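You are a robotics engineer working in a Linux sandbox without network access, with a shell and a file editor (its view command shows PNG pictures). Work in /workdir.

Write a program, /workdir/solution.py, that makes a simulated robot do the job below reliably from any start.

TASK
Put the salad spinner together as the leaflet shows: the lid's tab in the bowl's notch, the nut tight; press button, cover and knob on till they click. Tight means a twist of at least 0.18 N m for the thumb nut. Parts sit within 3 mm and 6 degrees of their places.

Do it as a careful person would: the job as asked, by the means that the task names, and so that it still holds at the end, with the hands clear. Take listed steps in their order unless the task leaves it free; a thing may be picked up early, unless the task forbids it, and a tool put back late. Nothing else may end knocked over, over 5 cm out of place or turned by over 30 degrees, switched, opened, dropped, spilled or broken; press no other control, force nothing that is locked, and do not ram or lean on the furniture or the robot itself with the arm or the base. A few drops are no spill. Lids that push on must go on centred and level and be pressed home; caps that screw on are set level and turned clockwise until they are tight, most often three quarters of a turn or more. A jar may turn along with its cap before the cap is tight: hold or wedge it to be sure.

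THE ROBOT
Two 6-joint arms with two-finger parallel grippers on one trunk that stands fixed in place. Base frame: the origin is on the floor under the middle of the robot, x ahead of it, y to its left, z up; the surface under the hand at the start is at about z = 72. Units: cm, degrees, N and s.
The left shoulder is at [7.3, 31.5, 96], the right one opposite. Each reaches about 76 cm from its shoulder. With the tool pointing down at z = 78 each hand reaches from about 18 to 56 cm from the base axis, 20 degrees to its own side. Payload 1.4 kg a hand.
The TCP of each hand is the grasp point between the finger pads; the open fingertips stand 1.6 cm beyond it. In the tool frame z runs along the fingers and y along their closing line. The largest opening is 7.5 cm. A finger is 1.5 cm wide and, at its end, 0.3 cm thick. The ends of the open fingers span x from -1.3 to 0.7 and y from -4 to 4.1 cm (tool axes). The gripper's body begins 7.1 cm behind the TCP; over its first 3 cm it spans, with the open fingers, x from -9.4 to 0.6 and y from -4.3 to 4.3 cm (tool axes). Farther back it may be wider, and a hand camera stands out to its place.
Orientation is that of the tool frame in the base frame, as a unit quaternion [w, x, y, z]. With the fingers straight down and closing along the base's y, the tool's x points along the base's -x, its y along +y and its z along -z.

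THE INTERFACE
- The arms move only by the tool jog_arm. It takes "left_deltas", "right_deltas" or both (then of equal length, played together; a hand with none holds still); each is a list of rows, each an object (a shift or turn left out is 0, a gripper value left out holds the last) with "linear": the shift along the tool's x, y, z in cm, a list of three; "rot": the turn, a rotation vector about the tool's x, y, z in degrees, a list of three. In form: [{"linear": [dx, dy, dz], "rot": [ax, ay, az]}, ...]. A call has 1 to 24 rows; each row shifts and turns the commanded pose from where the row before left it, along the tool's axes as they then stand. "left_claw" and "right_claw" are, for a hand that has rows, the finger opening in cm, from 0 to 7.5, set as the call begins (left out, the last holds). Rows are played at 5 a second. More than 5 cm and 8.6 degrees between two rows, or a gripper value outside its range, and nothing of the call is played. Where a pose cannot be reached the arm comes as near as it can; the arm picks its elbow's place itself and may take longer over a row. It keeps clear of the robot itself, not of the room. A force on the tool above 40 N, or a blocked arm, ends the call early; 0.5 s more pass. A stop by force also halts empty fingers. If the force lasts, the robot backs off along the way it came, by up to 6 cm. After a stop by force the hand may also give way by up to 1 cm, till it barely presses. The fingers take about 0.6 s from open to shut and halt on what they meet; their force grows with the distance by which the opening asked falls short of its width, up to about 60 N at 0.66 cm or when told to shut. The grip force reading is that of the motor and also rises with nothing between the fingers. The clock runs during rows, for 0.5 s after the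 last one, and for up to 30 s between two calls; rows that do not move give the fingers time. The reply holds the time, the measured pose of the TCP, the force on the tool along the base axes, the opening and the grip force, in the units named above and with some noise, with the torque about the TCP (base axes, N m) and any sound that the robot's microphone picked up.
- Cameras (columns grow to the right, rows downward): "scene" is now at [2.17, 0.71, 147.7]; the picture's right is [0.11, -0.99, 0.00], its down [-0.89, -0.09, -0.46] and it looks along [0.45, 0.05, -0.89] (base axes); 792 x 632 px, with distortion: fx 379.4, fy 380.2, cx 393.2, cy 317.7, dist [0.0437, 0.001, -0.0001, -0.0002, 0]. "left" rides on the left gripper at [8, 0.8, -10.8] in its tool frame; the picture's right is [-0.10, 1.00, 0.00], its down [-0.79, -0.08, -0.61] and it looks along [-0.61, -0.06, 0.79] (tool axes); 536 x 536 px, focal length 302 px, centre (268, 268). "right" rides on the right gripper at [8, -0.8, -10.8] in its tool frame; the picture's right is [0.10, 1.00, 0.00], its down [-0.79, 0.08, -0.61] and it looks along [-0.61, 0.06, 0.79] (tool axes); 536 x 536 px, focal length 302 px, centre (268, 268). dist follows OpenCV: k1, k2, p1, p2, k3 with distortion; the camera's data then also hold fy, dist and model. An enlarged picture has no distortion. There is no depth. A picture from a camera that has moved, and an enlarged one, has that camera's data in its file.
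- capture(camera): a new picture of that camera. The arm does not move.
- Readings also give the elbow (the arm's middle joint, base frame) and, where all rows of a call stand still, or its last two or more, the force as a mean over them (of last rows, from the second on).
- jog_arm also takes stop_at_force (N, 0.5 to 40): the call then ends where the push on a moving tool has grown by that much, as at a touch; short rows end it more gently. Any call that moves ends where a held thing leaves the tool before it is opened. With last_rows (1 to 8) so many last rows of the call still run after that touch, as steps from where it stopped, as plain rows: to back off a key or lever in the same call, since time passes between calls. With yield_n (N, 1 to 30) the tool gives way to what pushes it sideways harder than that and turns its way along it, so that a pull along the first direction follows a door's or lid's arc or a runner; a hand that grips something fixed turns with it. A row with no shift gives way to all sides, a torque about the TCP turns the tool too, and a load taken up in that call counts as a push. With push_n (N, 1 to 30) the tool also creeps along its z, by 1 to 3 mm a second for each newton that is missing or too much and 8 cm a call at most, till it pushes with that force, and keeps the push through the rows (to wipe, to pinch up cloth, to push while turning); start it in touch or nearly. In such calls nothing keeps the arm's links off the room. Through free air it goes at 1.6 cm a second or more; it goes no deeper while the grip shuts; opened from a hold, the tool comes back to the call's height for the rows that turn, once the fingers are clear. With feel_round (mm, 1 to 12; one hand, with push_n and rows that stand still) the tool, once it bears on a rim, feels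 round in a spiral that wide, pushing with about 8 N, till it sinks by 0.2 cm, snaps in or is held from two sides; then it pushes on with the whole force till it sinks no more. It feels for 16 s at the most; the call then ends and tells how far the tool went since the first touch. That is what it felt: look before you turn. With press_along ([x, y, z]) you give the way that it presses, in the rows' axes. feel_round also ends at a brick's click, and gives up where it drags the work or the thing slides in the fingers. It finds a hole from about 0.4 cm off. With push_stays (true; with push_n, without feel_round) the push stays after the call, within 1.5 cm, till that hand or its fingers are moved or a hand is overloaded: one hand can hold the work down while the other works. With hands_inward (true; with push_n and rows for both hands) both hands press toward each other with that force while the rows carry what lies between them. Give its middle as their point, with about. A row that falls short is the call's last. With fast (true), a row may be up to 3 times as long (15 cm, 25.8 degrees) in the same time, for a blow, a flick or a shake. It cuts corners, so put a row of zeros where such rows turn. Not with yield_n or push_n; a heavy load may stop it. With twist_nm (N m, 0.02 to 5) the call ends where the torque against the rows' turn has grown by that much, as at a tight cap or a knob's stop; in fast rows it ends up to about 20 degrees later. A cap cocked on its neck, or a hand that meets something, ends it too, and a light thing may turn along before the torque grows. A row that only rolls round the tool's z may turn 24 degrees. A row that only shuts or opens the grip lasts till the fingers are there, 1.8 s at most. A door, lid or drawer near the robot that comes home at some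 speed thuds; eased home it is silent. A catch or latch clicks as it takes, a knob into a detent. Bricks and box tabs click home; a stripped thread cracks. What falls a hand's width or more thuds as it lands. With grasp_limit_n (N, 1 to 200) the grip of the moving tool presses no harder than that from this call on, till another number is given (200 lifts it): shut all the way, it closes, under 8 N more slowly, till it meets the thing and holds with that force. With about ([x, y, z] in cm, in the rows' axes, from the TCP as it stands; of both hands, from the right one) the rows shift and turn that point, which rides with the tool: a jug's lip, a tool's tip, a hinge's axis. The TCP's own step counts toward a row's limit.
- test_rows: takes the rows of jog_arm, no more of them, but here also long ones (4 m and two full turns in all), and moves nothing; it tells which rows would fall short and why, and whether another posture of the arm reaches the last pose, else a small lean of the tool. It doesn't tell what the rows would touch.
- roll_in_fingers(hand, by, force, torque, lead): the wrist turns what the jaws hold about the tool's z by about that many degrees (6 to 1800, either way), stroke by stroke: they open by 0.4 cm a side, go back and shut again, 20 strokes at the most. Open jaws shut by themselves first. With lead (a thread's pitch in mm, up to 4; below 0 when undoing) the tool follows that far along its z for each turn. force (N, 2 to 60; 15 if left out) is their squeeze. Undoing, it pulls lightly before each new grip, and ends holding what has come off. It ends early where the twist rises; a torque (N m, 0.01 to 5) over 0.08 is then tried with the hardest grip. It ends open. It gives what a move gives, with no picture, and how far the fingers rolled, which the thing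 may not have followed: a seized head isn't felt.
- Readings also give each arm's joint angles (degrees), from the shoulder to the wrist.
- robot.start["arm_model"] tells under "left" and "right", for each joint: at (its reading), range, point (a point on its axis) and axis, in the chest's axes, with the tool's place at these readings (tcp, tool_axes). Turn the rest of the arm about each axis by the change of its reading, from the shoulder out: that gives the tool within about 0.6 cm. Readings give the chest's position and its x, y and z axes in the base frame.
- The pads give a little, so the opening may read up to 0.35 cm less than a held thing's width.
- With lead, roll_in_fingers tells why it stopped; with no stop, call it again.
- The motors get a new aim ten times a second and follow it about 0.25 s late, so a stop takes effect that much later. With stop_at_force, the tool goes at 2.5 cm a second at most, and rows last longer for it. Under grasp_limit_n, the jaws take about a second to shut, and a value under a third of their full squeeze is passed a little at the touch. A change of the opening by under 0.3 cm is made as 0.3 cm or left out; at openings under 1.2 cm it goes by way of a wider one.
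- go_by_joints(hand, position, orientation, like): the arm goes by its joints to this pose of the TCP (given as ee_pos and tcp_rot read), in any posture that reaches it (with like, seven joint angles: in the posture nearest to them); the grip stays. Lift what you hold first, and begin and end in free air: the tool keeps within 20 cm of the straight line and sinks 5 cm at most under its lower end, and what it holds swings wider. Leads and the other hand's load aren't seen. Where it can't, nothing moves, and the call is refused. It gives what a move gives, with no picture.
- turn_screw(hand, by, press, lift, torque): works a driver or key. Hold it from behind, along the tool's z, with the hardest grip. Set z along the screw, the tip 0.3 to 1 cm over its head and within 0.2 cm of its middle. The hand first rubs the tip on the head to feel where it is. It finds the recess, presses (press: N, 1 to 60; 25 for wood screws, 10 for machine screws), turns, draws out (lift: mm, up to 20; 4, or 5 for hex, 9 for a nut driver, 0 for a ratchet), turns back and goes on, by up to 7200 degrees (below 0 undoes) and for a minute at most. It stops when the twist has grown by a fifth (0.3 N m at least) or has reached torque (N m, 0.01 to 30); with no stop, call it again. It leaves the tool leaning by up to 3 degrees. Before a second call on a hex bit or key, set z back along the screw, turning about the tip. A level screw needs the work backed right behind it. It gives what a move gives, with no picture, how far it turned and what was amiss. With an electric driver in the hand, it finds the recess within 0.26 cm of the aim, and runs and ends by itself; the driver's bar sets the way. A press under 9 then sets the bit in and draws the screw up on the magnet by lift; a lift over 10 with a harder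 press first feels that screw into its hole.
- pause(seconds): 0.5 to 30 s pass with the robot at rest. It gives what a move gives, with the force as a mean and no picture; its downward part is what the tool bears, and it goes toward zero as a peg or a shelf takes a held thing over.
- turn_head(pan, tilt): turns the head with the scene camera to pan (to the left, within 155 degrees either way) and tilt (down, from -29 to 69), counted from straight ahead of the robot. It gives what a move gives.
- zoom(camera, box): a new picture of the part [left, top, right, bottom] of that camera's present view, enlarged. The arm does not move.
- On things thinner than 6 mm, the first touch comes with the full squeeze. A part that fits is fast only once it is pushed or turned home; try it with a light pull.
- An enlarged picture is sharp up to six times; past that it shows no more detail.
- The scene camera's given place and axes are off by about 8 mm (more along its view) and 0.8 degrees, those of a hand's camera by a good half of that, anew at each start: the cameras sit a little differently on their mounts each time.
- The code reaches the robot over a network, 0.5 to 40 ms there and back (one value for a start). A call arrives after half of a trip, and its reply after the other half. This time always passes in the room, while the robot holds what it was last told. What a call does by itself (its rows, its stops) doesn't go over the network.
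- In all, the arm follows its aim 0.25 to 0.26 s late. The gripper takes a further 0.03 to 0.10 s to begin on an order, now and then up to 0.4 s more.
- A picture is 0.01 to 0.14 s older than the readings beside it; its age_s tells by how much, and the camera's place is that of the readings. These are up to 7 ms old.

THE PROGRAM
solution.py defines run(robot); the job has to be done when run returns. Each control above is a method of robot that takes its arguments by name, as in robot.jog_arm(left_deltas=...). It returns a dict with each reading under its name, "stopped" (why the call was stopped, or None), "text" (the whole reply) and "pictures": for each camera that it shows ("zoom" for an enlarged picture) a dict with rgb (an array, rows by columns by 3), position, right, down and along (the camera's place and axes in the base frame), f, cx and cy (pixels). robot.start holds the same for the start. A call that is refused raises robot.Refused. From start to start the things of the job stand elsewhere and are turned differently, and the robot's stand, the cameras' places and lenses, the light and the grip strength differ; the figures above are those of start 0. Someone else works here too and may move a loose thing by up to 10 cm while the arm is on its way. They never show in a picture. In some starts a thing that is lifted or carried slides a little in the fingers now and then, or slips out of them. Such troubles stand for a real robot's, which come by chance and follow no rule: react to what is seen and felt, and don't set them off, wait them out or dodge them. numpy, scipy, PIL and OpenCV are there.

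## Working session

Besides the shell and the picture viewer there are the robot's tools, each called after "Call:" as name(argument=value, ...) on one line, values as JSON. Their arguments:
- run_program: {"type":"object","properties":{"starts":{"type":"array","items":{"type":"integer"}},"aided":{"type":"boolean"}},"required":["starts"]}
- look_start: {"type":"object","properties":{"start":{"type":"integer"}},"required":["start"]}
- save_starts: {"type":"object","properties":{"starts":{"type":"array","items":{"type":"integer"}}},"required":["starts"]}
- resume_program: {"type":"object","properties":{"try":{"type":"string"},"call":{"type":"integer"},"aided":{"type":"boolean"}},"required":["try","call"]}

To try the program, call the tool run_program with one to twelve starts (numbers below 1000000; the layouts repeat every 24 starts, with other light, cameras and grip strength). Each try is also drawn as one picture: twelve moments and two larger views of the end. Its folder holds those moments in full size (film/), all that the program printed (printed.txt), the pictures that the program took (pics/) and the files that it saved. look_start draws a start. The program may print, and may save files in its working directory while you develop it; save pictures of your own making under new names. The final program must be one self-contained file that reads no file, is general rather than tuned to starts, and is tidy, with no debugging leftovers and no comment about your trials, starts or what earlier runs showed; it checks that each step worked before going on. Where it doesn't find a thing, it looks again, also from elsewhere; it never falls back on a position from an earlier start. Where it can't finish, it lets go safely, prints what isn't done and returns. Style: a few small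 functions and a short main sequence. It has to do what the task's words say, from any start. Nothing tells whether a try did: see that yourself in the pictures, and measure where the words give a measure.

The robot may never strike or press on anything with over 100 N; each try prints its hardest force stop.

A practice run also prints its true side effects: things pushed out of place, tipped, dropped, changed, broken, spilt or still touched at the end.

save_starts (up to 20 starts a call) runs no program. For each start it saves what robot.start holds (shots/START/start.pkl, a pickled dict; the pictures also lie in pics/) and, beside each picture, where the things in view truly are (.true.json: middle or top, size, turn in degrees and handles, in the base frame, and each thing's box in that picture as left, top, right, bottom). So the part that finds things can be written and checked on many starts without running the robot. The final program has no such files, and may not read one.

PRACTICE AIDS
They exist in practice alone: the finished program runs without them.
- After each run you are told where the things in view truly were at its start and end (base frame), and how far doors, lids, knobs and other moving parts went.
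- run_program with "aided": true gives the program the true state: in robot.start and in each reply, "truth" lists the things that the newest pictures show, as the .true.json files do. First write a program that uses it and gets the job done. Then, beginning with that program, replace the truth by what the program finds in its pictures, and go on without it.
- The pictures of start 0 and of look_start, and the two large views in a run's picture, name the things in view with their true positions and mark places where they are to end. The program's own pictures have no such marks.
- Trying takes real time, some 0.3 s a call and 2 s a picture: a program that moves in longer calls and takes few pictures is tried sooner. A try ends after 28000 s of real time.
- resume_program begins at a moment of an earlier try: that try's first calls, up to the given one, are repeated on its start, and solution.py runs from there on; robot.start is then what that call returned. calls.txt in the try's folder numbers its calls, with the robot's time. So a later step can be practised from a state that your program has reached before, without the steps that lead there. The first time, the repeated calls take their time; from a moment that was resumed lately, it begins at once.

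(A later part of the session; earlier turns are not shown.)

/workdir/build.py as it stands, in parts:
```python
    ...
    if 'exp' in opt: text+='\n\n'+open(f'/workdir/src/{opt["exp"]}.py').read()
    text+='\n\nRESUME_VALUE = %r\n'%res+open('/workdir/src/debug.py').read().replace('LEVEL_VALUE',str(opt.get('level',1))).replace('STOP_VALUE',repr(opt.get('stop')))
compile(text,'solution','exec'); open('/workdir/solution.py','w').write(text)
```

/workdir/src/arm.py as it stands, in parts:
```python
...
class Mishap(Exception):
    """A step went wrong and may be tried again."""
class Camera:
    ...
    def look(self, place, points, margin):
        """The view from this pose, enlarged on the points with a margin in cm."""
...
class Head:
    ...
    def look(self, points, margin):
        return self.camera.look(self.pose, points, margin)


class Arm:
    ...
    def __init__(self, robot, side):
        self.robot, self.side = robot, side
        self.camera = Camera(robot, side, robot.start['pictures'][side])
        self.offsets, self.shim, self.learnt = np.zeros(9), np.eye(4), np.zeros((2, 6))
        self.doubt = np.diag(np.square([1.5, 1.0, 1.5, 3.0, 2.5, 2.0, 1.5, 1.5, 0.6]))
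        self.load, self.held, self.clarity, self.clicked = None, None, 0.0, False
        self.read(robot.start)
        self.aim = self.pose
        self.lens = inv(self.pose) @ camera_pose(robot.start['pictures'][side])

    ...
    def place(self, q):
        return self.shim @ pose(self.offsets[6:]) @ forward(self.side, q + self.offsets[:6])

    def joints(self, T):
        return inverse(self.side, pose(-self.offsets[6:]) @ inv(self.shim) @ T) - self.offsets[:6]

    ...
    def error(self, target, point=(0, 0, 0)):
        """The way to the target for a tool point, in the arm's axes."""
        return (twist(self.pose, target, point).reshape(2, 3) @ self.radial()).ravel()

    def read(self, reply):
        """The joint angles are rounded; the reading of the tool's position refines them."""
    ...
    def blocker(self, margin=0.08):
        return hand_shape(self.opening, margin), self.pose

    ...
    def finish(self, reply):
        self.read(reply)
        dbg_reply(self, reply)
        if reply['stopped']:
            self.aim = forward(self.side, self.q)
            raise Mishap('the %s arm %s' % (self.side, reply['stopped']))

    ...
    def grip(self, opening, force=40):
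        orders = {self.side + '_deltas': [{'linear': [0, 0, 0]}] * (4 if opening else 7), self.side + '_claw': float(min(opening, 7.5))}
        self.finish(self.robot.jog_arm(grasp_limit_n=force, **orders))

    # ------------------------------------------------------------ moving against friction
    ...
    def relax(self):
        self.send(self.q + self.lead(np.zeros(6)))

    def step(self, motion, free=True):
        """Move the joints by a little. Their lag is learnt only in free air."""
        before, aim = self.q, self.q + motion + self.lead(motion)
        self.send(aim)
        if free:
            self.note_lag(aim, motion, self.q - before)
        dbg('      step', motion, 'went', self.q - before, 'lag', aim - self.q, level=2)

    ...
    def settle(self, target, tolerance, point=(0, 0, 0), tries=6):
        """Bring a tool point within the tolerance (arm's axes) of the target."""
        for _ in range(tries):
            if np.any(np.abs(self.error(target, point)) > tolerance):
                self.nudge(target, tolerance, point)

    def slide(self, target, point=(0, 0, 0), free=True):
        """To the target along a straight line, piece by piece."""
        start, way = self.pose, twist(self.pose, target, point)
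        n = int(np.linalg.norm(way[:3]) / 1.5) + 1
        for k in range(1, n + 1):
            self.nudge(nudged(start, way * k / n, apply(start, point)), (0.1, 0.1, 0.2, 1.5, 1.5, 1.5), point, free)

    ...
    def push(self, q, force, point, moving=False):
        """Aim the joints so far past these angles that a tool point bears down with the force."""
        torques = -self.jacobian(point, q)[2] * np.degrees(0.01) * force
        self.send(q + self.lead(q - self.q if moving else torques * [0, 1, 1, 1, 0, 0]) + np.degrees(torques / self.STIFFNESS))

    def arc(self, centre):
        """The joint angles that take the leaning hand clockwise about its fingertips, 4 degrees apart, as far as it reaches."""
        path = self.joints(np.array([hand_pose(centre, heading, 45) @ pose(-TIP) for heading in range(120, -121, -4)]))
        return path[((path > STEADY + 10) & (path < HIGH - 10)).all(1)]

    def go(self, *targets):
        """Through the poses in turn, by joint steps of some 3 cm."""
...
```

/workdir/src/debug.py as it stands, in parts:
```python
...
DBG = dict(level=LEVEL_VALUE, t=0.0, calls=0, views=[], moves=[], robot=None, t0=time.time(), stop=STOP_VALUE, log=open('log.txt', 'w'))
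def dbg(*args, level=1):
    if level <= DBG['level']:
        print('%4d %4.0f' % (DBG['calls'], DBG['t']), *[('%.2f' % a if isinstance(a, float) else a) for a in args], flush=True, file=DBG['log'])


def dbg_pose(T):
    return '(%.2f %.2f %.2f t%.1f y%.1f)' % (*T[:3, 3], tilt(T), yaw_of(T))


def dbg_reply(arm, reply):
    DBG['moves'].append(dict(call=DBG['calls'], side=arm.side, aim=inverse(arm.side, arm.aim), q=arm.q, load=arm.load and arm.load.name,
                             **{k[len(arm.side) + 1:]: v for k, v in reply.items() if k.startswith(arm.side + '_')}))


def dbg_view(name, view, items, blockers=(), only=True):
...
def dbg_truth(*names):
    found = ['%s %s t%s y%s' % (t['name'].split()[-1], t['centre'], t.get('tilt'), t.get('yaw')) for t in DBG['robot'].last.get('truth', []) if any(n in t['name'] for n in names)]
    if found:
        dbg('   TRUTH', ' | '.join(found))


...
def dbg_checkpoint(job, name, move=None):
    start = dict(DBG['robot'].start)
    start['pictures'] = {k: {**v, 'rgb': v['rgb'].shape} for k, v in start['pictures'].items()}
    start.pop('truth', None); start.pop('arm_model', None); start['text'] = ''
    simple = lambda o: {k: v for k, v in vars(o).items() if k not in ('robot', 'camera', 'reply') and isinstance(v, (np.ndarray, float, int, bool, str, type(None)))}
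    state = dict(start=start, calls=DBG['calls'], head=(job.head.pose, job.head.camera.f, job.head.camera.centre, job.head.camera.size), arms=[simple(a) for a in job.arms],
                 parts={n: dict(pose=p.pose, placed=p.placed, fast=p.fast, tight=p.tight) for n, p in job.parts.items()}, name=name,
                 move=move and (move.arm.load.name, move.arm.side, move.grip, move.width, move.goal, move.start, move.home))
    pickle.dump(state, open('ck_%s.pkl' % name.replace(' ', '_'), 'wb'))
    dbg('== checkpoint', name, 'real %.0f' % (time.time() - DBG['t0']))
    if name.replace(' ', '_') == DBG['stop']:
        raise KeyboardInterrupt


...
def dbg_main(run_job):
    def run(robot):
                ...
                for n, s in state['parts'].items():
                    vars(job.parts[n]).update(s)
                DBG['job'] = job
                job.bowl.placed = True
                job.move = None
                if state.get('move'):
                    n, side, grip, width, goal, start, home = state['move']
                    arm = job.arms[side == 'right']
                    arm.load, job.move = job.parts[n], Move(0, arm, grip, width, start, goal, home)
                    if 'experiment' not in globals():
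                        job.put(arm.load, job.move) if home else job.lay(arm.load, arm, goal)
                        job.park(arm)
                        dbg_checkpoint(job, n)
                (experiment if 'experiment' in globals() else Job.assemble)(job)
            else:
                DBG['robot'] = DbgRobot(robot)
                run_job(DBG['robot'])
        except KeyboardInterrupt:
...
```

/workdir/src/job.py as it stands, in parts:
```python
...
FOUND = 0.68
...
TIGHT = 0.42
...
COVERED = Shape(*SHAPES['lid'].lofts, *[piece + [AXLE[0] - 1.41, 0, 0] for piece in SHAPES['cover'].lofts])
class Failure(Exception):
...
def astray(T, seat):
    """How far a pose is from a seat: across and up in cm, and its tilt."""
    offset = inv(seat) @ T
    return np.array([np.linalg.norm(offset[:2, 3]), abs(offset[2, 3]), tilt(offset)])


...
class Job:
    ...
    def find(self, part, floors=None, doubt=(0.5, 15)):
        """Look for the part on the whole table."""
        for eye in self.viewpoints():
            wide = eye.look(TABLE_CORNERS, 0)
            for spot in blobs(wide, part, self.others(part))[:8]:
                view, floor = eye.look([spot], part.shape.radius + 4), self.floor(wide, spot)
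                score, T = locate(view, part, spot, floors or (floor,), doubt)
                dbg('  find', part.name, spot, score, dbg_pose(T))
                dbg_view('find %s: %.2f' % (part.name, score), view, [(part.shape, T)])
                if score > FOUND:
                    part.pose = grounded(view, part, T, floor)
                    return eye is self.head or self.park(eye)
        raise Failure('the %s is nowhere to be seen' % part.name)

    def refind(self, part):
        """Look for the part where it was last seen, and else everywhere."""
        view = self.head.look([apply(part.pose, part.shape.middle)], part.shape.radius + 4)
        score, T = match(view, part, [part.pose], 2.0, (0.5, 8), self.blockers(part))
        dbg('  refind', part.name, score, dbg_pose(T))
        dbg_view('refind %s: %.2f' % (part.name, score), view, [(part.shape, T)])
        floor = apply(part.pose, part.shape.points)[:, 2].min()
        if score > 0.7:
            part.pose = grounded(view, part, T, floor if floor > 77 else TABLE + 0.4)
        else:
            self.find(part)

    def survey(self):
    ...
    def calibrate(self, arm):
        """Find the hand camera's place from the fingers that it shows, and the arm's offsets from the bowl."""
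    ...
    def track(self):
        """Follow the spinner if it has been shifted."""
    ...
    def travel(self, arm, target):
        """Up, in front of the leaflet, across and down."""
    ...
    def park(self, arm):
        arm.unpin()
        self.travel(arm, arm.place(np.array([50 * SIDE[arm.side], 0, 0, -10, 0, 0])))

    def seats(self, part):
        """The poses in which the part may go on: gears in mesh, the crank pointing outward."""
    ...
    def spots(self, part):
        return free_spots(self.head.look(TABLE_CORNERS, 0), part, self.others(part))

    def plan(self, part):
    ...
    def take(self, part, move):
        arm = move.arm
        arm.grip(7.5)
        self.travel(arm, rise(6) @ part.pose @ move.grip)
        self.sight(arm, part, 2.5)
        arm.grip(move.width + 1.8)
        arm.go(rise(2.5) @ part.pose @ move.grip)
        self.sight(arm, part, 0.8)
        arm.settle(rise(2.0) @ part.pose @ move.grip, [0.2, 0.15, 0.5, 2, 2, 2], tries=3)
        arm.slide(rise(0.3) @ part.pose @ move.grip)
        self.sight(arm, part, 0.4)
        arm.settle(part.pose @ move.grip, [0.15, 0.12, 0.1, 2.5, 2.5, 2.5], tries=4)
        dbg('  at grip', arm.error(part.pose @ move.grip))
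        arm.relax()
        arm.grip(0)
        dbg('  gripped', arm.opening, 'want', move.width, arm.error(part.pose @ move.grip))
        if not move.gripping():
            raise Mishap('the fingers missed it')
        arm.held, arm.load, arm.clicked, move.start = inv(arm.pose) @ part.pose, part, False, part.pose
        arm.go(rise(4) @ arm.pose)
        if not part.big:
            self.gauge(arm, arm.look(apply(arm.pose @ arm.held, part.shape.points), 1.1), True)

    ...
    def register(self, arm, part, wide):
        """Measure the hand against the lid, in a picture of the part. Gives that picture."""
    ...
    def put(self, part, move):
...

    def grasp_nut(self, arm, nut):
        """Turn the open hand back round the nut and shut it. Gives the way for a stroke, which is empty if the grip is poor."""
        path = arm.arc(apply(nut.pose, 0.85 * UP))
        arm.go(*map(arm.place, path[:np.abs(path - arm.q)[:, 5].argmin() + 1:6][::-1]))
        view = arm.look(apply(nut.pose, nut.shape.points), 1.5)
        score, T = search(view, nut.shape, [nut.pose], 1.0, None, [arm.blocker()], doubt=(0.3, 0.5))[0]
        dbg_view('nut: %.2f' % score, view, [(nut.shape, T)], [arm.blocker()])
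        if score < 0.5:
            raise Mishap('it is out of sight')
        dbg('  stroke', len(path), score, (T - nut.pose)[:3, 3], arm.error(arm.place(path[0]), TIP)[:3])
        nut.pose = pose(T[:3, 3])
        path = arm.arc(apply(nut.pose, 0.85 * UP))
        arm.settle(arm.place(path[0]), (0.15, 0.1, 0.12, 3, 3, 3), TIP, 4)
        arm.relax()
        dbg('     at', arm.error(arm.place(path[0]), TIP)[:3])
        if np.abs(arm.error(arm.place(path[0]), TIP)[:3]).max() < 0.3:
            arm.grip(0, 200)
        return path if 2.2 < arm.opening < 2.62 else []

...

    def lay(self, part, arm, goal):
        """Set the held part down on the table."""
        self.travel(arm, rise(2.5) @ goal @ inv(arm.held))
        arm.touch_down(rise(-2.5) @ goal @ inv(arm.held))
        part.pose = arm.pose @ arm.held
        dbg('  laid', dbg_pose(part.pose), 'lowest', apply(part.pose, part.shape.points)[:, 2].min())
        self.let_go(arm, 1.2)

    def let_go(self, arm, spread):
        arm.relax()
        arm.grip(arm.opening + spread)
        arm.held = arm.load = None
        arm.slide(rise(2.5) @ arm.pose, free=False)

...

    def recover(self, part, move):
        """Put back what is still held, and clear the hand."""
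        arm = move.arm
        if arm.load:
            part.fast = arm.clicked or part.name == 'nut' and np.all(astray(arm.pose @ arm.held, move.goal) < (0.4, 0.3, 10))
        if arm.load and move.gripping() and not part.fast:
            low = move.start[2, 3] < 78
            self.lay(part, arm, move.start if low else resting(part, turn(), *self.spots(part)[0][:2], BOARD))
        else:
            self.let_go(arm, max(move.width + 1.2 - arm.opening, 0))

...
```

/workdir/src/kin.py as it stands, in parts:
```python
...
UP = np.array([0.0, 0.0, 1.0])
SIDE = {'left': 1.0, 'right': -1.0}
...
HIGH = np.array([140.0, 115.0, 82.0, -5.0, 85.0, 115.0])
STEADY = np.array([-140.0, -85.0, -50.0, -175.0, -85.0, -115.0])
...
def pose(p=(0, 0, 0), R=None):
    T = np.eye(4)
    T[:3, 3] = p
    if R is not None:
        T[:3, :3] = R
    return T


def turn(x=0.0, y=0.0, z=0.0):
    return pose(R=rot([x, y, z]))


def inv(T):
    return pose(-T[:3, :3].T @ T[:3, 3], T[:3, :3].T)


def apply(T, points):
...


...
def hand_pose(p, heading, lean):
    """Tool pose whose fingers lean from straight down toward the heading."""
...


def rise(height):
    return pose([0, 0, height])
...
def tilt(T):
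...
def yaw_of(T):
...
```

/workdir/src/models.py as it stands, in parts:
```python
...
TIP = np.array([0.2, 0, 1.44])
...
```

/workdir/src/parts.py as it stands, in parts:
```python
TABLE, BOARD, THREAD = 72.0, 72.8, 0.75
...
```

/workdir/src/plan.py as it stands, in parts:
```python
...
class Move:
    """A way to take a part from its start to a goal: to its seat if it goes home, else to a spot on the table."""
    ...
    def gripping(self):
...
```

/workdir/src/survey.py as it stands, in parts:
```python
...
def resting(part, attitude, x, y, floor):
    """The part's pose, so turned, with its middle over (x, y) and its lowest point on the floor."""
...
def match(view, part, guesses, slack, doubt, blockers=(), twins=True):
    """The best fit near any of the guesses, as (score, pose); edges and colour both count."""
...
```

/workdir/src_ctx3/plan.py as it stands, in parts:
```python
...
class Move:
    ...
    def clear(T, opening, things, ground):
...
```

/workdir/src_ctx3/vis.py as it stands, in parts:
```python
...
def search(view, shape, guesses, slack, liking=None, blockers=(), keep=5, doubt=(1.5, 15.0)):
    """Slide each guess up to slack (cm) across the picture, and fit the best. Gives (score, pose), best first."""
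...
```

```bash
cd /workdir && grep "  T \|stroke\| at " runs/043*/log.txt | cut -c1-140 | head -150
```

```text
 633  710   T [ -7.71  14.31 -25.47  25.82  33.9   45.  ] 4.19 [([55.0, 2.9], -89.0), ([55.0, -0.5], 164.0)]
 634  710   T [-0.44  2.23 -4.67  5.12  2.51  4.9 ] 4.19 [([55.0, 2.9], -89.0), ([55.0, -0.5], 164.0)]
 635  710   stroke 27 0.77 [-0.07 -0.07 -0.01] [-0.23  0.16  0.14]
 636  711   T [ 0.06 -0.34 -0.04  0.98  0.59  0.7 ] 4.19 [([55.0, 2.9], -89.0), ([55.0, -0.5], 164.0)]
 637  712   T [ 0.01 -0.17  0.04  0.03 -0.3  -0.4 ] 4.19 [([55.0, 2.9], -89.0), ([55.0, -0.5], 164.0)]
 638  713   T [ 0.06  0.12 -0.01 -0.02 -0.12  0.31] 4.19 [([55.0, 2.9], -89.0), ([55.0, -0.5], 164.0)]
 639  714   T [-0.06 -0.09  0.02  0.02  0.01  0.09] 4.19 [([55.0, 2.9], -89.0), ([55.0, -0.5], 164.0)]
 639  714      at [-0.    0.05 -0.2 ]
 640  716   T [ 0.01 -0.04  0.07 -0.11  0.01 -0.1 ] 2.45 [([55.0, 2.9], -89.0), ([55.0, -0.5], 164.0)]
 641  716   T [-0.21 -0.39  1.36 -0.96 -0.21 -0.19] 2.44 [([55.0, 2.9], -89.0), ([55.0, -0.5], 164.0)]
 642  717   T [  1.34  -7.49  14.95 -14.85  -5.49 -12.31] 2.44 [([55.0, 2.9], -89.0), ([54.9, -0.6], 153.0)]
 643  718   T [  1.68  -4.36   8.51  -9.51  -7.91 -12.  ] 2.44 [([54.9, 2.9], -89.0), ([54.9, -0.6], 141.0)]
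 644  719   T [  2.11  -2.81   5.39  -6.2   -9.19 -11.2 ] 2.44 [([54.9, 2.9], -89.0), ([54.9, -0.6], 129.0)]
 645  720   T [  2.27  -1.09   2.03  -2.48  -9.81 -10.4 ] 2.44 [([54.9, 2.9], -89.0), ([54.9, -0.6], 117.0)]
 646  720   T [  2.41   0.34  -0.55   0.48 -10.   -10.5 ] 2.44 [([55.0, 2.9], -89.0), ([54.9, -0.6], 105.0)]
 647  721   T [  2.28   1.48  -2.98   3.72  -9.81 -10.7 ] 2.44 [([55.0, 2.9], -89.0), ([54.9, -0.6], 93.0)]
 648  722   T [  2.13   3.44  -6.78   7.51  -9.29 -11.4 ] 2.43 [([55.0, 2.9], -89.0), ([54.9, -0.6], 80.0)]
 649  723   T [  1.63   5.22 -10.2   10.99  -7.92 -12.3 ] 2.43 [([55.0, 2.9], -89.0), ([54.9, -0.6], 68.0)]
 650  724   T [ 0.63  2.49 -4.71  4.9  -3.09 -5.5 ] 2.42 [([55.0, 2.9], -89.0), ([54.9, -0.6], 63.0)]
 651  725   T [ 0.38  3.38 -6.7   6.52 -2.01 -5.1 ] 2.42 [([55.0, 2.9], -89.0), ([54.9, -0.6], 58.0)]
 652  725   T [-0.05 -0.28 -0.24 -0.05 -0.58 -0.21] 2.42 [([55.0, 2.9], -89.0), ([54.9, -0.6], 58.0)]
 653  727   T [-0.09 -0.01  0.02 -0.06 -0.    0.01] 4.22 [([55.0, 2.9], -89.0), ([54.9, -0.6], 58.0)]
 654  732   T [-16.13  -1.74   4.48  -5.9   72.8   96.5 ] 4.22 [([55.0, 2.9], -89.0), ([54.9, -0.6], 58.0)]
 655  733   T [-0.52  1.58 -3.07  4.39  2.78  4.7 ] 4.22 [([55.0, 2.9], -89.0), ([54.9, -0.6], 58.0)]
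 656  733   stroke 27 0.77 [-0.06 -0.07 -0.04] [0.01 0.07 0.19]
 657  734   T [ 0.01  0.05 -0.32  0.7   0.51  0.7 ] 4.22 [([55.0, 2.9], -89.0), ([54.9, -0.6], 58.0)]
 658  734   T [-0.02 -0.03  0.    0.02 -0.1   1.2 ] 4.22 [([55.0, 2.9], -89.0), ([54.9, -0.6], 58.0)]
 659  735   T [ 0.11 -0.03  0.02 -0.02 -0.01  0.1 ] 4.22 [([55.0, 2.9], -89.0), ([54.9, -0.6], 58.0)]
 659  735      at [-0.01 -0.11  0.02]
 660  737   T [-0.06 -0.   -0.01 -0.01  0.01  0.  ] 2.41 [([55.0, 2.9], -89.0), ([54.9, -0.6], 58.0)]
 661  738   T [-0.06 -0.    0.48 -0.32 -0.72 -0.69] 2.41 [([55.0, 2.9], -89.0), ([54.9, -0.6], 58.0)]
 662  739   T [  1.34  -7.34  14.39 -14.29  -6.08 -12.9 ] 2.41 [([55.0, 2.7], -91.0), ([54.9, -0.9], 47.0)]
 663  740   T [  1.66  -4.6    9.08 -10.22  -7.91 -12.4 ] 2.41 [([55.0, 2.7], -91.0), ([54.9, -0.9], 35.0)]
 664  740   T [  2.03  -2.77   5.42  -6.29  -9.09 -11.1 ] 2.41 [([55.0, 2.7], -91.0), ([54.9, -0.9], 23.0)]
 665  741   T [  2.29  -1.33   2.69  -3.3   -9.8  -10.5 ] 2.41 [([55.0, 2.7], -91.0), ([54.9, -0.9], 11.0)]
 666  742   T [  2.34   0.58  -1.09   1.41  -9.89 -10.1 ] 2.41 [([55.0, 2.7], -91.0), ([54.9, -0.9], -1.0)]
 667  743   T [  2.23   1.91  -4.09   4.7   -9.69 -10.8 ] 2.41 [([55.0, 2.7], -91.0), ([54.9, -0.9], -13.0)]
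 668  744   T [  2.04   3.09  -6.12   6.89  -9.12 -11.6 ] 2.41 [([55.0, 2.7], -91.0), ([54.9, -0.9], -25.0)]
 669  745   T [  1.63   5.04  -9.78  10.6   -7.99 -12.4 ] 2.41 [([55.0, 2.7], -91.0), ([54.9, -0.9], -37.0)]
 670  745   T [ 0.57  2.6  -5.    5.29 -2.91 -5.6 ] 2.41 [([55.0, 2.7], -91.0), ([54.9, -0.9], -41.0)]
 671  746   T [ 0.43  3.06 -6.    5.82 -2.2  -5.  ] 2.41 [([55.0, 2.7], -91.0), ([54.9, -0.9], -46.0)]
 672  747   T [-0.08  0.06 -0.89  0.58 -0.69 -0.71] 2.41 [([55.0, 2.7], -91.0), ([54.9, -0.9], -46.0)]
 673  748   T [-0.05 -0.03  0.12 -0.06  0.18  0.11] 4.21 [([55.0, 2.7], -91.0), ([54.9, -0.9], -46.0)]
 674  754   T [-16.12  -2.14   4.64  -5.74  73.19  97.1 ] 4.21 [([55.0, 2.7], -91.0), ([54.9, -0.9], -46.0)]
 675  754   T [-0.24  1.29 -2.58  3.62  2.12  4.29] 4.21 [([55.0, 2.7], -91.0), ([54.9, -0.9], -46.0)]
 676  754   stroke 27 0.74 [-0.02 -0.25 -0.07] [0.03 0.03 0.12]
 677  755   T [ 0.01  0.09 -1.53  1.77 -0.2   1.31] 4.21 [([55.0, 2.7], -91.0), ([54.9, -0.9], -46.0)]
 678  756   T [ 0.04  0.2   0.03 -0.06 -0.51 -0.6 ] 4.21 [([55.0, 2.7], -91.0), ([54.9, -0.9], -46.0)]
 679  757   T [ 0.03  0.62  0.01 -0.01  0.01 -0.2 ] 4.21 [([55.0, 2.7], -91.0), ([54.9, -0.9], -46.0)]
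 680  758   T [-0.03 -0.53 -0.09  0.07  0.01  0.5 ] 4.21 [([55.0, 2.7], -91.0), ([54.9, -0.9], -46.0)]
 681  758   T [ 0.01 -0.47  0.08 -0.09 -0.02  0.  ] 4.21 [([55.0, 2.7], -91.0), ([54.9, -0.9], -46.0)]
 681  758      at [-0.15 -0.01 -0.57]
 682  759   T [-0.03  0.01 -0.01 -0.01  0.02 -0.  ] 4.21 [([55.0, 2.7], -91.0), ([54.9, -0.9], -46.0)]
 683  760   T [-0.    0.02 -0.07  0.02 -0.   -0.  ] 4.21 [([55.0, 2.7], -91.0), ([54.9, -0.9], -46.0)]
 684  761   T [-0.27  0.12  1.28 -0.64  0.67  0.31] 4.21 [([55.0, 2.7], -91.0), ([54.9, -0.9], -46.0)]
 685  762   T [-0.09  0.34  0.39 -0.58  0.81  0.09] 4.21 [([55.0, 2.7], -91.0), ([54.9, -0.9], -46.0)]
 686  762   stroke 27 0.79 [ 0.    0.02 -0.02] [ 0.09 -0.04  0.45]
 687  763   T [ 0.04 -0.36 -0.06  0.02  0.01  0.2 ] 4.21 [([55.0, 2.7], -91.0), ([54.9, -0.9], -46.0)]
 688  763   T [ 0.01 -0.15 -0.03 -0.    0.01 -0.  ] 4.21 [([55.0, 2.7], -91.0), ([54.9, -0.9], -46.0)]
 688  763      at [ 0.   -0.07 -0.1 ]
 689  766   T [-0.02 -0.02  0.05 -0.14 -0.01  0.01] 2.48 [([55.0, 2.7], -91.0), ([54.8, -0.8], -46.0)]
 690  766   T [-0.02  0.93 -1.07  1.32 -0.61 -0.2 ] 2.48 [([55.0, 2.7], -91.0), ([54.8, -0.8], -46.0)]
 691  767   T [  1.24  -8.19  15.71 -15.5   -6.09 -13.  ] 2.48 [([55.1, 2.3], -94.0), ([54.8, -1.2], -57.0)]
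 692  768   T [  1.65  -4.37   8.51  -9.7   -7.92 -12.  ] 2.48 [([55.1, 2.3], -94.0), ([54.8, -1.2], -69.0)]
 693  769   T [  2.05  -2.93   5.79  -6.7   -9.08 -11.21] 2.48 [([55.1, 2.3], -94.0), ([54.7, -1.2], -81.0)]
 694  770   T [  2.28  -1.14   2.12  -2.57  -9.8  -10.4 ] 2.48 [([55.1, 2.3], -94.0), ([54.8, -1.2], -93.0)]
 695  770   T [  2.42   0.56  -1.09   1.29 -10.1  -10.4 ] 2.48 [([55.1, 2.3], -94.0), ([54.8, -1.2], -105.0)]
 696  771   T [  2.17   1.75  -3.62   4.2   -9.61 -10.8 ] 2.48 [([55.1, 2.3], -94.0), ([54.8, -1.2], -117.0)]
 697  772   T [  2.02   2.93  -5.76   6.52  -9.   -11.4 ] 2.48 [([55.1, 2.3], -94.0), ([54.8, -1.2], -129.0)]
 698  773   T [  1.75   5.31 -10.23  10.86  -8.31 -12.7 ] 2.48 [([55.1, 2.3], -94.0), ([54.9, -1.1], -140.0)]
 699  774   T [ 0.54  2.47 -4.71  5.   -2.79 -5.3 ] 2.48 [([55.1, 2.3], -94.0), ([54.9, -1.1], -145.0)]
 700  775   T [ 0.42  3.04 -5.97  5.92 -2.19 -5.2 ] 2.48 [([55.1, 2.3], -94.0), ([54.9, -1.1], -149.0)]
 701  775   T [-0.12 -0.1  -0.49  0.21 -0.61 -0.4 ] 2.48 [([55.1, 2.3], -94.0), ([54.9, -1.1], -150.0)]
 702  777   T [ 0.01 -0.02 -0.01 -0.    0.   -0.  ] 4.17 [([55.1, 2.3], -94.0), ([54.9, -1.1], -150.0)]
 703  782   T [-15.95  -1.69   3.86  -5.45  72.78  97.3 ] 4.17 [([55.1, 2.3], -94.0), ([54.9, -1.1], -150.0)]
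 704  783   T [-0.49  1.83 -3.76  4.63  2.7   4.8 ] 4.17 [([55.1, 2.3], -94.0), ([54.9, -1.1], -150.0)]
 705  783   stroke 27 0.78 [ 0.04 -0.31  0.  ] [-0.25  0.11 -0.08]
 706  784   T [ 0.03 -0.04 -0.03  1.59 -0.09  1.  ] 4.17 [([55.1, 2.3], -94.0), ([54.9, -1.1], -150.0)]
 707  784   T [ 0.   -0.02 -0.01 -0.5  -0.6  -0.4 ] 4.17 [([55.1, 2.3], -94.0), ([54.9, -1.1], -150.0)]
 708  785   T [ 0.04 -0.01 -0.   -0.2  -0.02 -0.1 ] 4.17 [([55.1, 2.3], -94.0), ([54.9, -1.1], -150.0)]
 708  785      at [-0.08 -0.03  0.04]
 709  787   T [-0.06 -0.01  0.02  0.02  0.11  0.09] 2.46 [([55.1, 2.3], -94.0), ([54.9, -1.1], -149.0)]
 710  788   T [-0.16 -0.42  1.41 -0.93 -0.    0.11] 2.46 [([55.1, 2.3], -94.0), ([54.9, -1.1], -149.0)]
 711  789   T [  1.18  -7.02  13.97 -14.02  -5.11 -12.1 ] 2.46 [([55.2, 2.3], -94.0), ([54.8, -1.3], -160.0)]
 712  790   T [  1.7   -4.74   9.41 -10.68  -8.09 -12.61] 2.46 [([55.2, 2.2], -94.0), ([54.8, -1.3], -172.0)]
 713  790   T [  2.05  -2.57   5.    -6.01  -9.12 -11.1 ] 2.46 [([55.2, 2.2], -94.0), ([54.8, -1.3], 176.0)]
 714  791   T [  2.26  -1.48   2.84  -3.27  -9.68 -10.51] 2.46 [([55.1, 2.2], -94.0), ([54.8, -1.3], 164.0)]
 715  792   T [  2.46   0.54  -1.03   1.19 -10.21 -10.4 ] 2.46 [([55.2, 2.2], -94.0), ([54.8, -1.3], 152.0)]
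 716  793   T [  2.19   1.55  -3.17   3.71  -9.5  -10.5 ] 2.46 [([55.2, 2.2], -94.0), ([54.8, -1.3], 140.0)]
 717  794   T [  2.06   3.07  -6.09   6.92  -9.19 -11.6 ] 2.46 [([55.2, 2.2], -94.0), ([54.8, -1.3], 128.0)]
 718  794   T [  1.68   5.11 -10.13  11.16  -8.   -12.8 ] 2.46 [([55.2, 2.2], -94.0), ([54.8, -1.3], 115.0)]
 719  795   T [ 0.56  2.26 -4.29  4.63 -2.82 -5.19] 2.46 [([55.2, 2.2], -94.0), ([54.8, -1.3], 111.0)]
 720  796   T [ 0.38  2.85 -5.6   5.67 -2.1  -4.9 ] 2.46 [([55.2, 2.2], -94.0), ([54.8, -1.3], 106.0)]
 721  797   T [-0.08 -0.28 -0.18 -0.09 -0.49 -0.2 ] 2.46 [([55.2, 2.2], -94.0), ([54.8, -1.3], 106.0)]
 722  798   T [-0.03 -0.02 -0.02 -0.01  0.02 -0.  ] 4.16 [([55.2, 2.2], -94.0), ([54.8, -1.3], 106.0)]
 723  803   T [-16.15  -0.8    2.01  -3.89  72.68  96.7 ] 4.16 [([55.2, 2.2], -94.0), ([54.8, -1.3], 106.0)]
 724  804   T [-0.27  1.31 -2.7   4.    2.31  4.6 ] 4.16 [([55.2, 2.2], -94.0), ([54.8, -1.3], 106.0)]
 725  804   stroke 27 0.80 [-0.06 -0.14 -0.03] [-0.15 -0.04 -0.05]
 726  805   T [-0.04  0.2  -0.41  1.09  0.09  0.8 ] 4.16 [([55.2, 2.2], -94.0), ([54.8, -1.3], 106.0)]
 727  806   T [ 0.02 -0.01  0.01  0.22 -0.59 -0.3 ] 4.16 [([55.2, 2.2], -94.0), ([54.8, -1.3], 106.0)]
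 728  806   T [ 0.   -0.01  0.01  0.01  0.   -0.1 ] 4.16 [([55.2, 2.2], -94.0), ([54.8, -1.3], 106.0)]
 728  806      at [0.06 0.03 0.1 ]
 729  809   T [ 0.    0.01 -0.02 -0.02 -0.    0.  ] 2.40 [([55.2, 2.2], -94.0), ([54.8, -1.3], 106.0)]
 730  810   T [-0.23 -0.41  1.5  -1.09  0.19  0.3 ] 2.40 [([55.2, 2.2], -94.0), ([54.8, -1.3], 106.0)]
 731  810   T [  1.21  -6.93  13.68 -13.81  -5.4  -11.9 ] 2.39 [([55.2, 2.0], -96.0), ([54.7, -1.5], 96.0)]
 732  811   T [  1.77  -4.66   9.11 -10.41  -8.29 -12.8 ] 2.39 [([55.2, 2.0], -96.0), ([54.7, -1.5], 84.0)]
 733  812   T [  2.04  -2.59   4.99  -5.91  -9.02 -11.1 ] 2.39 [([55.2, 2.0], -96.0), ([54.7, -1.5], 72.0)]
 734  813   T [  2.29  -1.34   2.59  -3.09  -9.8  -10.6 ] 2.39 [([55.2, 2.0], -96.0), ([54.7, -1.5], 60.0)]
 735  814   T [  2.32   0.61  -1.22   1.48  -9.8  -10.3 ] 2.39 [([55.2, 2.0], -96.0), ([54.7, -1.5], 48.0)]
 736  814   T [  2.29   1.63  -3.36   3.92  -9.7  -10.9 ] 2.39 [([55.2, 2.0], -96.0), ([54.7, -1.5], 35.0)]
 737  815   T [  2.12   2.89  -5.6    6.4   -9.29 -11.3 ] 2.39 [([55.2, 2.0], -96.0), ([54.7, -1.5], 23.0)]
 738  816   T [  1.79   5.    -9.71  10.69  -8.2  -12.5 ] 2.39 [([55.2, 2.0], -96.0), ([54.7, -1.5], 11.0)]
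 739  817   T [ 0.66  2.53 -4.77  5.12 -3.21 -5.5 ] 2.39 [([55.2, 2.0], -96.0), ([54.7, -1.5], 6.0)]
 740  818   T [ 0.32  2.4  -4.71  4.79 -1.79 -4.5 ] 2.39 [([55.2, 2.0], -96.0), ([54.7, -1.5], 2.0)]
 741  818   T [-0.13 -0.01 -0.71  0.39 -0.61 -0.4 ] 2.39 [([55.2, 2.0], -96.0), ([54.7, -1.5], 2.0)]
 742  820   T [-0.08 -0.02 -0.01  0.    0.2   0.1 ] 4.19 [([55.2, 2.0], -96.0), ([54.7, -1.5], 2.0)]
 743  825   T [-16.3   -0.68   1.58  -3.73  72.99  96.81] 4.19 [([55.2, 2.0], -96.0), ([54.7, -1.5], 2.0)]
 744  826   T [-0.36  0.86 -1.77  3.65  2.52  4.39] 4.19 [([55.2, 2.0], -96.0), ([54.7, -1.5], 2.0)]
 745  826   stroke 27 0.73 [-0.11 -0.18 -0.05] [0.01 0.05 0.02]
 746  827   T [ 0.05  0.31 -0.77  1.13  0.29  1.4 ] 4.19 [([55.2, 2.0], -96.0), ([54.7, -1.5], 2.0)]
 747  827   T [ 0.05  0.01  0.03 -0.08 -0.6  -0.79] 4.19 [([55.2, 2.0], -96.0), ([54.7, -1.5], 2.0)]
 748  828   T [-0.02  0.02 -0.05  0.04 -0.1  -0.11] 4.19 [([55.2, 2.0], -96.0), ([54.7, -1.5], 2.0)]
 748  828      at [-0.06 -0.02  0.02]
 749  830   T [-0.06 -0.02 -0.01  0.1   0.09  0.  ] 2.45 [([55.2, 2.0], -96.0), ([54.8, -1.5], 2.0)]
 750  831   T [-0.19 -0.41  1.41 -0.98  0.01  0.3 ] 2.45 [([55.2, 2.0], -96.0), ([54.7, -1.5], 2.0)]
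 751  832   T [  1.25  -6.99  13.89 -14.32  -5.59 -12.7 ] 2.45 [([55.3, 1.8], -98.0), ([54.7, -1.7], -8.0)]
 752  833   T [  1.77  -4.42   8.58 -10.01  -8.31 -12.6 ] 2.45 [([55.3, 1.8], -98.0), ([54.7, -1.7], -20.0)]
 753  834   T [  1.99  -2.71   5.32  -6.28  -8.9  -10.9 ] 2.44 [([55.3, 1.8], -98.0), ([54.7, -1.7], -31.0)]
 754  834   T [  2.36  -1.36   2.61  -3.1   -9.79 -10.4 ] 2.44 [([55.3, 1.8], -98.0), ([54.7, -1.7], -43.0)]
 755  835   T [  2.41   0.96  -2.08   2.43 -10.1  -10.3 ] 2.44 [([55.3, 1.8], -98.0), ([54.7, -1.7], -55.0)]
 756  836   T [  2.26   1.58  -3.23   3.78  -9.71 -10.8 ] 2.44 [([55.3, 1.8], -98.0), ([54.7, -1.7], -67.0)]
 757  837   T [  2.03   2.74  -5.31   6.08  -9.09 -11.5 ] 2.44 [([55.3, 1.8], -98.0), ([54.7, -1.7], -79.0)]
 758  838   T [  1.7    4.8   -9.38  10.42  -8.1  -12.5 ] 2.43 [([55.3, 1.8], -98.0), ([54.7, -1.7], -90.0)]
 759  838   T [ 0.6   2.41 -4.62  5.08 -3.   -5.7 ] 2.43 [([55.3, 1.8], -98.0), ([54.7, -1.7], -95.0)]
 760  839   T [ 0.37  2.68 -5.29  5.41 -1.91 -4.7 ] 2.43 [([55.3, 1.8], -98.0), ([54.7, -1.7], -99.0)]
 761  840   T [-0.09 -0.19 -0.23 -0.04 -0.59 -0.31] 2.43 [([55.3, 1.8], -98.0), ([54.8, -1.7], -99.0)]
 762  842   T [-0.    0.01 -0.08  0.01 -0.    0.  ] 4.24 [([55.3, 1.8], -98.0), ([54.8, -1.7], -99.0)]
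```

```bash
cd /workdir && cp -r src src_ctx6 && python - <<'E'
import re
p='src/arm.py'; s=open(p).read()
s=s.replace('''        """The joint angles that take the leaning hand clockwise about its fingertips, 4 degrees apart, as far as it reaches."""
        path = self.joints(np.array([hand_pose(centre, heading, 45) @ pose(-TIP) for heading in range(120, -121, -4)]))
        return path[((path > STEADY + 10) & (path < HIGH - 10)).all(1)]
''','''        """The joint angles that take the leaning hand clockwise about its fingertips, in small even steps, as far as it reaches."""
        path = self.joints(np.array([hand_pose(centre, heading, 45) @ pose(-TIP) for heading in np.arange(120, -121, -0.5)]))
        path = path[((path > STEADY + 10) & (path < HIGH - 10)).all(1)]
        length = np.cumsum(np.abs(np.diff(path, axis=0, prepend=path[:1]) / [4, 4, 2.4, 4, 4, 4]).max(1))
        return path[np.unique(length.astype(int), return_index=True)[1]]
''')
s=s.replace('''        self.load, self.held, self.clarity, self.clicked = None, None, 0.0, False
''','''        self.move, self.load, self.held, self.clarity, self.clicked, self.parked = None, None, None, 0.0, False, False
''')
s=s.replace('''        self.read(reply)
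        dbg_reply(self, reply)
''','''        self.read(reply)
        self.parked = False
        dbg_reply(self, reply)
''')
open(p,'w').write(s)

p='src/job.py'; s=open(p).read()
a=s.index('    def grasp_nut('); b=s.index('    def lay(')
s=s[:a]+'''    def see_nut(self, arm, nut, view):
        """Find the nut on the axle. Gives how far it is over its seat."""
        score, T = search(view, nut.shape, [nut.pose], 1.0, None, [arm.blocker()], doubt=(0.3, 0.5))[0]
        dbg('  nut', score, (T - nut.pose)[:3, 3], 'height', T[2, 3] - self.seats(nut)[0][2, 3] + THREAD)
        dbg_view('nut: %.2f' % score, view, [(nut.shape, T)], [arm.blocker()])
        if score < 0.5:
            raise Mishap('it is out of sight')
        nut.pose = pose(T[:3, 3])
        return T[2, 3] - self.seats(nut)[0][2, 3] + THREAD

    def stroke(self, arm, nut):
        """Turn the open hand back, grip the nut and turn it, bearing down so that the bowl stays. Gives whether it got tight."""
        path = arm.arc(apply(nut.pose, 0.85 * UP))
        arm.go(*map(arm.place, path[:np.abs(path - arm.q)[:, 5].argmin() + 1:9][::-1]))
        height = self.see_nut(arm, nut, arm.look(apply(nut.pose, nut.shape.points), 1.5))
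        path, k, tight = arm.arc(apply(nut.pose, 0.85 * UP)), 0, False
        arm.settle(arm.place(path[0]), (0.2, 0.12, 0.2, 3, 3, 3), TIP, 4)
        arm.relax()
        dbg('     at', len(path), arm.error(arm.place(path[0]), TIP)[:3])
        if np.abs(arm.error(arm.place(path[0]), TIP)[:3]).max() > 0.35:
            return False
        arm.grip(0, 200)
        while 2.2 < arm.opening < 2.62 and k < len(path) and not tight:
            arm.push(path[k], 12, TIP, moving=True)
            dbg('     turn', k, arm.opening, arm.error(arm.place(path[k]), TIP)[[2, 5]], 'M', arm.torque, level=1 if arm.torque > 0.18 else 2)
            k, tight = k + (1 if arm.torque > 0.2 else 2 if height < 0.2 else 3), k > 0 and arm.torque > TIGHT
        dbg_truth('nut', 'bowl', 'crank arm')
        arm.relax()
        arm.grip(4.2)
        return tight

    def nut_height(self, arm, nut, crank):
        """How far the nut is over its seat. The crank may have turned along."""
        path = arm.arc(apply(nut.pose, 3.5 * UP))
        arm.grip(4.2)
        self.travel(arm, arm.place(path[len(path) // 2]))
        seat, hub = self.seats(nut)[0] @ rise(-THREAD), self.parts['large gear'].pose @ pose(crank.seat)
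        nut.pose = seat @ rise(np.clip((inv(seat) @ nut.pose)[2, 3], 0, THREAD))
        view = self.register(arm, nut, True)
        score, T = match(view, crank, [hub @ turn(z=a) for a in range(0, 360, 10)], 0.5, (0.2, 5), [(nut.shape, nut.pose), arm.blocker()])
        dbg('  crank', score, dbg_pose(T), astray(T, hub))
        dbg_view('crank: %.2f' % score, view, [(crank.shape, T)], [(nut.shape, nut.pose), arm.blocker()])
        crank.pose = T if tilt(T) > 4 else hub @ turn(z=yaw_of(inv(hub) @ T))
        return self.see_nut(arm, nut, self.register(arm, nut, False))

    def tighten(self, nut):
        """Turn the nut till the twist stops it; at the next call, see that it is down. Gives whether it is."""
        arm = max(self.arms, key=lambda arm: np.ptp(np.r_[0, arm.arc(nut.pose[:3, 3])[:, 5]]))
        if self.nut_height(arm, nut, self.parts['crank']) < 0.15 and nut.tight:
            return True
        arm.slide(rise(-2.65) @ arm.pose, TIP)
        nut.tight = any(self.stroke(arm, nut) for _ in range(30))
        return False

'''+s[b:]
a=s.index('    def recover(')
s=s[:a]+'''    def clear(self, arm):
        """Put back what the hand still holds, and park it."""
        part, move = arm.load, arm.move
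        if part:
            part.fast = arm.clicked or part.name == 'nut' and np.all(astray(arm.pose @ arm.held, move.goal) < (0.4, 0.3, 10))
        if part and move.gripping() and not part.fast:
            self.lay(part, arm, move.start if move.start[2, 3] < 78 else resting(part, turn(), *self.spots(part)[0][:2], BOARD))
        elif part or arm.shut:
            self.let_go(arm, 1.2)
        self.park(arm)

    def clear_hands(self):
        for arm in self.arms * 3:
            try:
                arm.parked or self.clear(arm)
            except Mishap as mishap:
                print('while clearing the hands:', mishap)
                dbg('  MISHAP clearing', str(mishap))

    def mount(self, part):
        """Move the part to its seat, or else to where it can be taken better. Gives whether it is on."""
        self.refind(part)
        if part.fast and astray(part.pose, self.seats(part)[0])[0] < 1:
            part.pose, part.placed = self.seat(part, part.pose), True
            return True
        move = self.plan(part)
        self.take(part, move)
        dbg_checkpoint(self, 'held ' + part.name, move)
        if move.home:
            self.put(part, move)
        else:
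            self.lay(part, move.arm, move.goal)
        return part.placed

    def persist(self, step, part):
        """Repeat a step till it is done, with the hands cleared after each go."""
        for _ in range(8):
            done = False
            try:
                self.track()
                done = step(part)
            except Mishap as mishap:
                print('%s: %s; trying again' % (part.name, mishap))
                dbg('  MISHAP', part.name, str(mishap))
            self.clear_hands()
            if done:
                return
        raise Failure('no way was found to %s the %s' % (step.__name__, part.name))

    def assemble(self):
        for part in self.parts.values():
            if not part.placed:
                self.persist(self.mount, part)
                dbg_checkpoint(self, part.name)
            if part.name == 'cover':
                self.lid.shape = COVERED
            if part.name == 'nut' and not part.tight:
                self.persist(self.tighten, part)
                dbg_checkpoint(self, 'tight')

    def report(self):
        left = [part.name for part in self.parts.values() if not part.placed] + ['tightening the nut'] * (not self.parts['nut'].tight)
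        print('Not done: ' + ', '.join(left) if left else 'The spinner is together.')


def run(robot):
    job = Job(robot)
    try:
        job.survey()
        for arm in job.arms:
            job.calibrate(arm)
        dbg_checkpoint(job, 'survey')
        job.assemble()
    except (Failure, Mishap, robot.Refused) as trouble:
        print('Stopped:', trouble)
        dbg('  STOPPED', str(trouble))
        job.clear_hands()
    job.report()
'''
s=s.replace('''        self.travel(arm, arm.place(np.array([50 * SIDE[arm.side], 0, 0, -10, 0, 0])))
''','''        self.travel(arm, arm.place(np.array([50 * SIDE[arm.side], 0, 0, -10, 0, 0])))
        arm.parked = True
''')
s=s.replace('''        arm.held, arm.load, arm.clicked, move.start = inv(arm.pose) @ part.pose, part, False, part.pose
''','''        arm.move, arm.load, arm.held, arm.clicked, move.start = move, part, inv(arm.pose) @ part.pose, False, part.pose
''')
s=s.replace("        if score > 0.7:\n            part.pose = grounded","        if score > FOUND:\n            part.pose = grounded")
open(p,'w').write(s)

p='src/arm.py'; s=open(p).read()
s=s.replace('''self.clicked, self.parked = None, None, None, 0.0, False, False
''','''self.clicked = None, None, None, 0.0, False
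        self.shut = self.parked = False
''')
s=s.replace('''float(min(opening, 7.5))}
''','''float(min(opening, 7.5))}
        self.shut = not opening
''')
open(p,'w').write(s)
p='src/debug.py'; s=open(p).read()
s=s.replace("arm.load, job.move = job.parts[n], Move(0, arm, grip, width, start, goal, home)","arm.load, job.move = job.parts[n], Move(0, arm, grip, width, start, goal, home)\n                    arm.move = job.move")
s=s.replace("if k not in ('robot', 'camera', 'reply')","if k not in ('robot', 'camera', 'reply', 'move', 'load')")
s=s.replace("    dbg('== checkpoint', name, 'real %.0f' % (time.time() - DBG['t0']))","    dbg('== checkpoint', name, 'real %.0f' % (time.time() - DBG['t0']), 'cpu %.0f' % time.process_time())")
open(p,'w').write(s)
E
python build.py
```

```text
(no output)
```

Call:
run_program(starts=[2,3], aided=true)

```text
start 2: the program ran to its end; ended at 1557 s after 1480 calls; force stops 0; side effects: sp knob is still touched; picture: runs/044_start2/film.png
truly, at the start (base frame, cm): spinner basket middle [55.1, -19.3, 76.5], turned -89.0 degrees; drive plate middle [60.6, -42.5, 75.2], turned -135.0 degrees; spinner lid middle [58.3, 26.8, 76.0], turned -87.0 degrees; bearing bush middle [38.2, 30.0, 73.1], turned -29.0 degrees; small gear middle [38.5, 20.0, 73.3], turned -87.0 degrees; large gear middle [37.1, 45.7, 74.3], turned 8.0 degrees; crank arm middle [40.4, -25.5, 74.1], turned 146.0 degrees; brake button middle [43.8, 44.2, 74.0], turned -34.0 degrees; gear cover middle [35.9, 7.0, 73.6], turned 134.0 degrees; thumb nut middle [37.4, -43.0, 73.5], turned -26.0 degrees; crank knob middle [51.5, 39.9, 74.0], turned 47.0 degrees; spinner bowl middle [55.0, 3.0, 76.9], turned -90.0 degrees; right drying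 board middle [50.8, -29.4, 72.4], turned -89.0 degrees; left drying board middle [53.8, 31.5, 72.4], turned -87.0 degrees
truly, at the end (base frame, cm): spinner basket middle [55.5, -2.0, 76.6], turned -110.0 degrees; spinner lid middle [55.2, -1.9, 84.4], turned -128.0 degrees; bearing bush middle [55.4, -2.0, 82.3], turned -132.0 degrees; small gear middle [55.4, -2.1, 83.9], turned -135.0 degrees; large gear middle [53.3, -4.8, 84.8], turned -125.0 degrees; crank arm middle [51.9, -7.0, 87.0], turned -123.0 degrees; brake button middle [59.1, 2.7, 83.5], turned -117.0 degrees; gear cover middle [54.1, -3.6, 83.8], turned -128.0 degrees; thumb nut middle [53.3, -4.7, 87.3], turned -41.0 degrees; crank knob middle [50.3, -9.3, 90.4], turned 130.0 degrees; spinner bowl middle [55.5, -2.0, 76.9], turned -127.0 degrees; right drying board middle [50.8, -29.5, 72.4], turned -89.0 degrees; salad spinner leaflet middle [85.6, -4.6, 85.3], turned -94.0 degrees; left drying board middle [53.8, 31.5, 72.4], turned -87.0 degrees
cover: the right arm stopped (right hand): the arm was blocked; the commanded pose is now the measured one; trying again
cover: the right arm stopped (right hand): the arm was blocked; the commanded pose is now the measured one; trying again
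crank: it is not where it was; trying again
nut: it is out of sight; trying again
nut: it is out of sight; trying again
lid.pose], 2.5, None, blockers, doubt=(1, 3)), key=first)
               ~~~^^^^^^^^^^^^^^^^^^^^^^^^^^^^^^^^^^^^^^^^^^^^^^^^^^^^^^^^^^^^^^^^^^^^^^^^^^^^^^^^^^^^^^^^^^^^^^^^^
  File "solution.py", line 100, in first
    return item[0]
           ~~~~^^^
TypeError: 'float' object is not subscriptable

real time 1512 s, cpu 153 s, calls 1480

start 3: the program ran to its end; ended at 632 s after 594 calls; force stops 0; side effects: none; picture: runs/044_start3/film.png
truly, at the start (base frame, cm): spinner basket middle [55.9, -24.8, 76.5], turned -88.0 degrees; drive plate middle [58.2, -47.4, 75.2], turned 20.0 degrees; spinner lid middle [56.7, 22.6, 76.0], turned -87.0 degrees; bearing bush middle [46.0, 42.2, 73.5], turned 64.0 degrees; small gear middle [36.2, 34.1, 73.3], turned 135.0 degrees; large gear middle [40.4, 21.7, 74.6], turned 24.0 degrees; crank arm middle [38.6, -36.1, 74.1], turned 81.0 degrees; brake button middle [37.3, 42.1, 73.2], turned 145.0 degrees; gear cover middle [36.8, -2.8, 73.6], turned 122.0 degrees; thumb nut middle [40.3, -52.9, 73.5], turned 15.0 degrees; left drying board middle [53.1, 28.0, 72.4], turned -81.0 degrees; right drying board middle [51.8, -34.9, 72.4], turned -88.0 degrees; spinner bowl middle [55.0, -2.0, 76.9], turned -90.0 degrees
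truly, at the end (base frame, cm): spinner basket middle [55.0, -2.1, 76.6], turned -57.0 degrees; spinner lid middle [54.9, -1.9, 84.4], turned -90.0 degrees; bearing bush middle [55.0, -2.0, 82.3], turned 22.0 degrees; small gear middle [55.0, -2.0, 83.9], turned 151.0 degrees; large gear middle [55.0, -5.4, 84.8], turned 0.0 degrees; crank arm middle [32.9, 0.2, 73.3], turned -121.0 degrees; brake button middle [55.0, 4.1, 83.5], turned 85.0 degrees; gear cover middle [55.1, -4.0, 83.8], turned -90.0 degrees; thumb nut middle [40.3, -52.9, 73.5], turned 15.0 degrees; crank knob middle [57.7, 39.3, 74.0], turned 115.0 degrees
small gear: it is not where it was; trying again
Stopped: it found no way there; nothing moved
Not done: crank, nut, knob, tightening the nut
real time 553 s, cpu 95 s, calls 594
```

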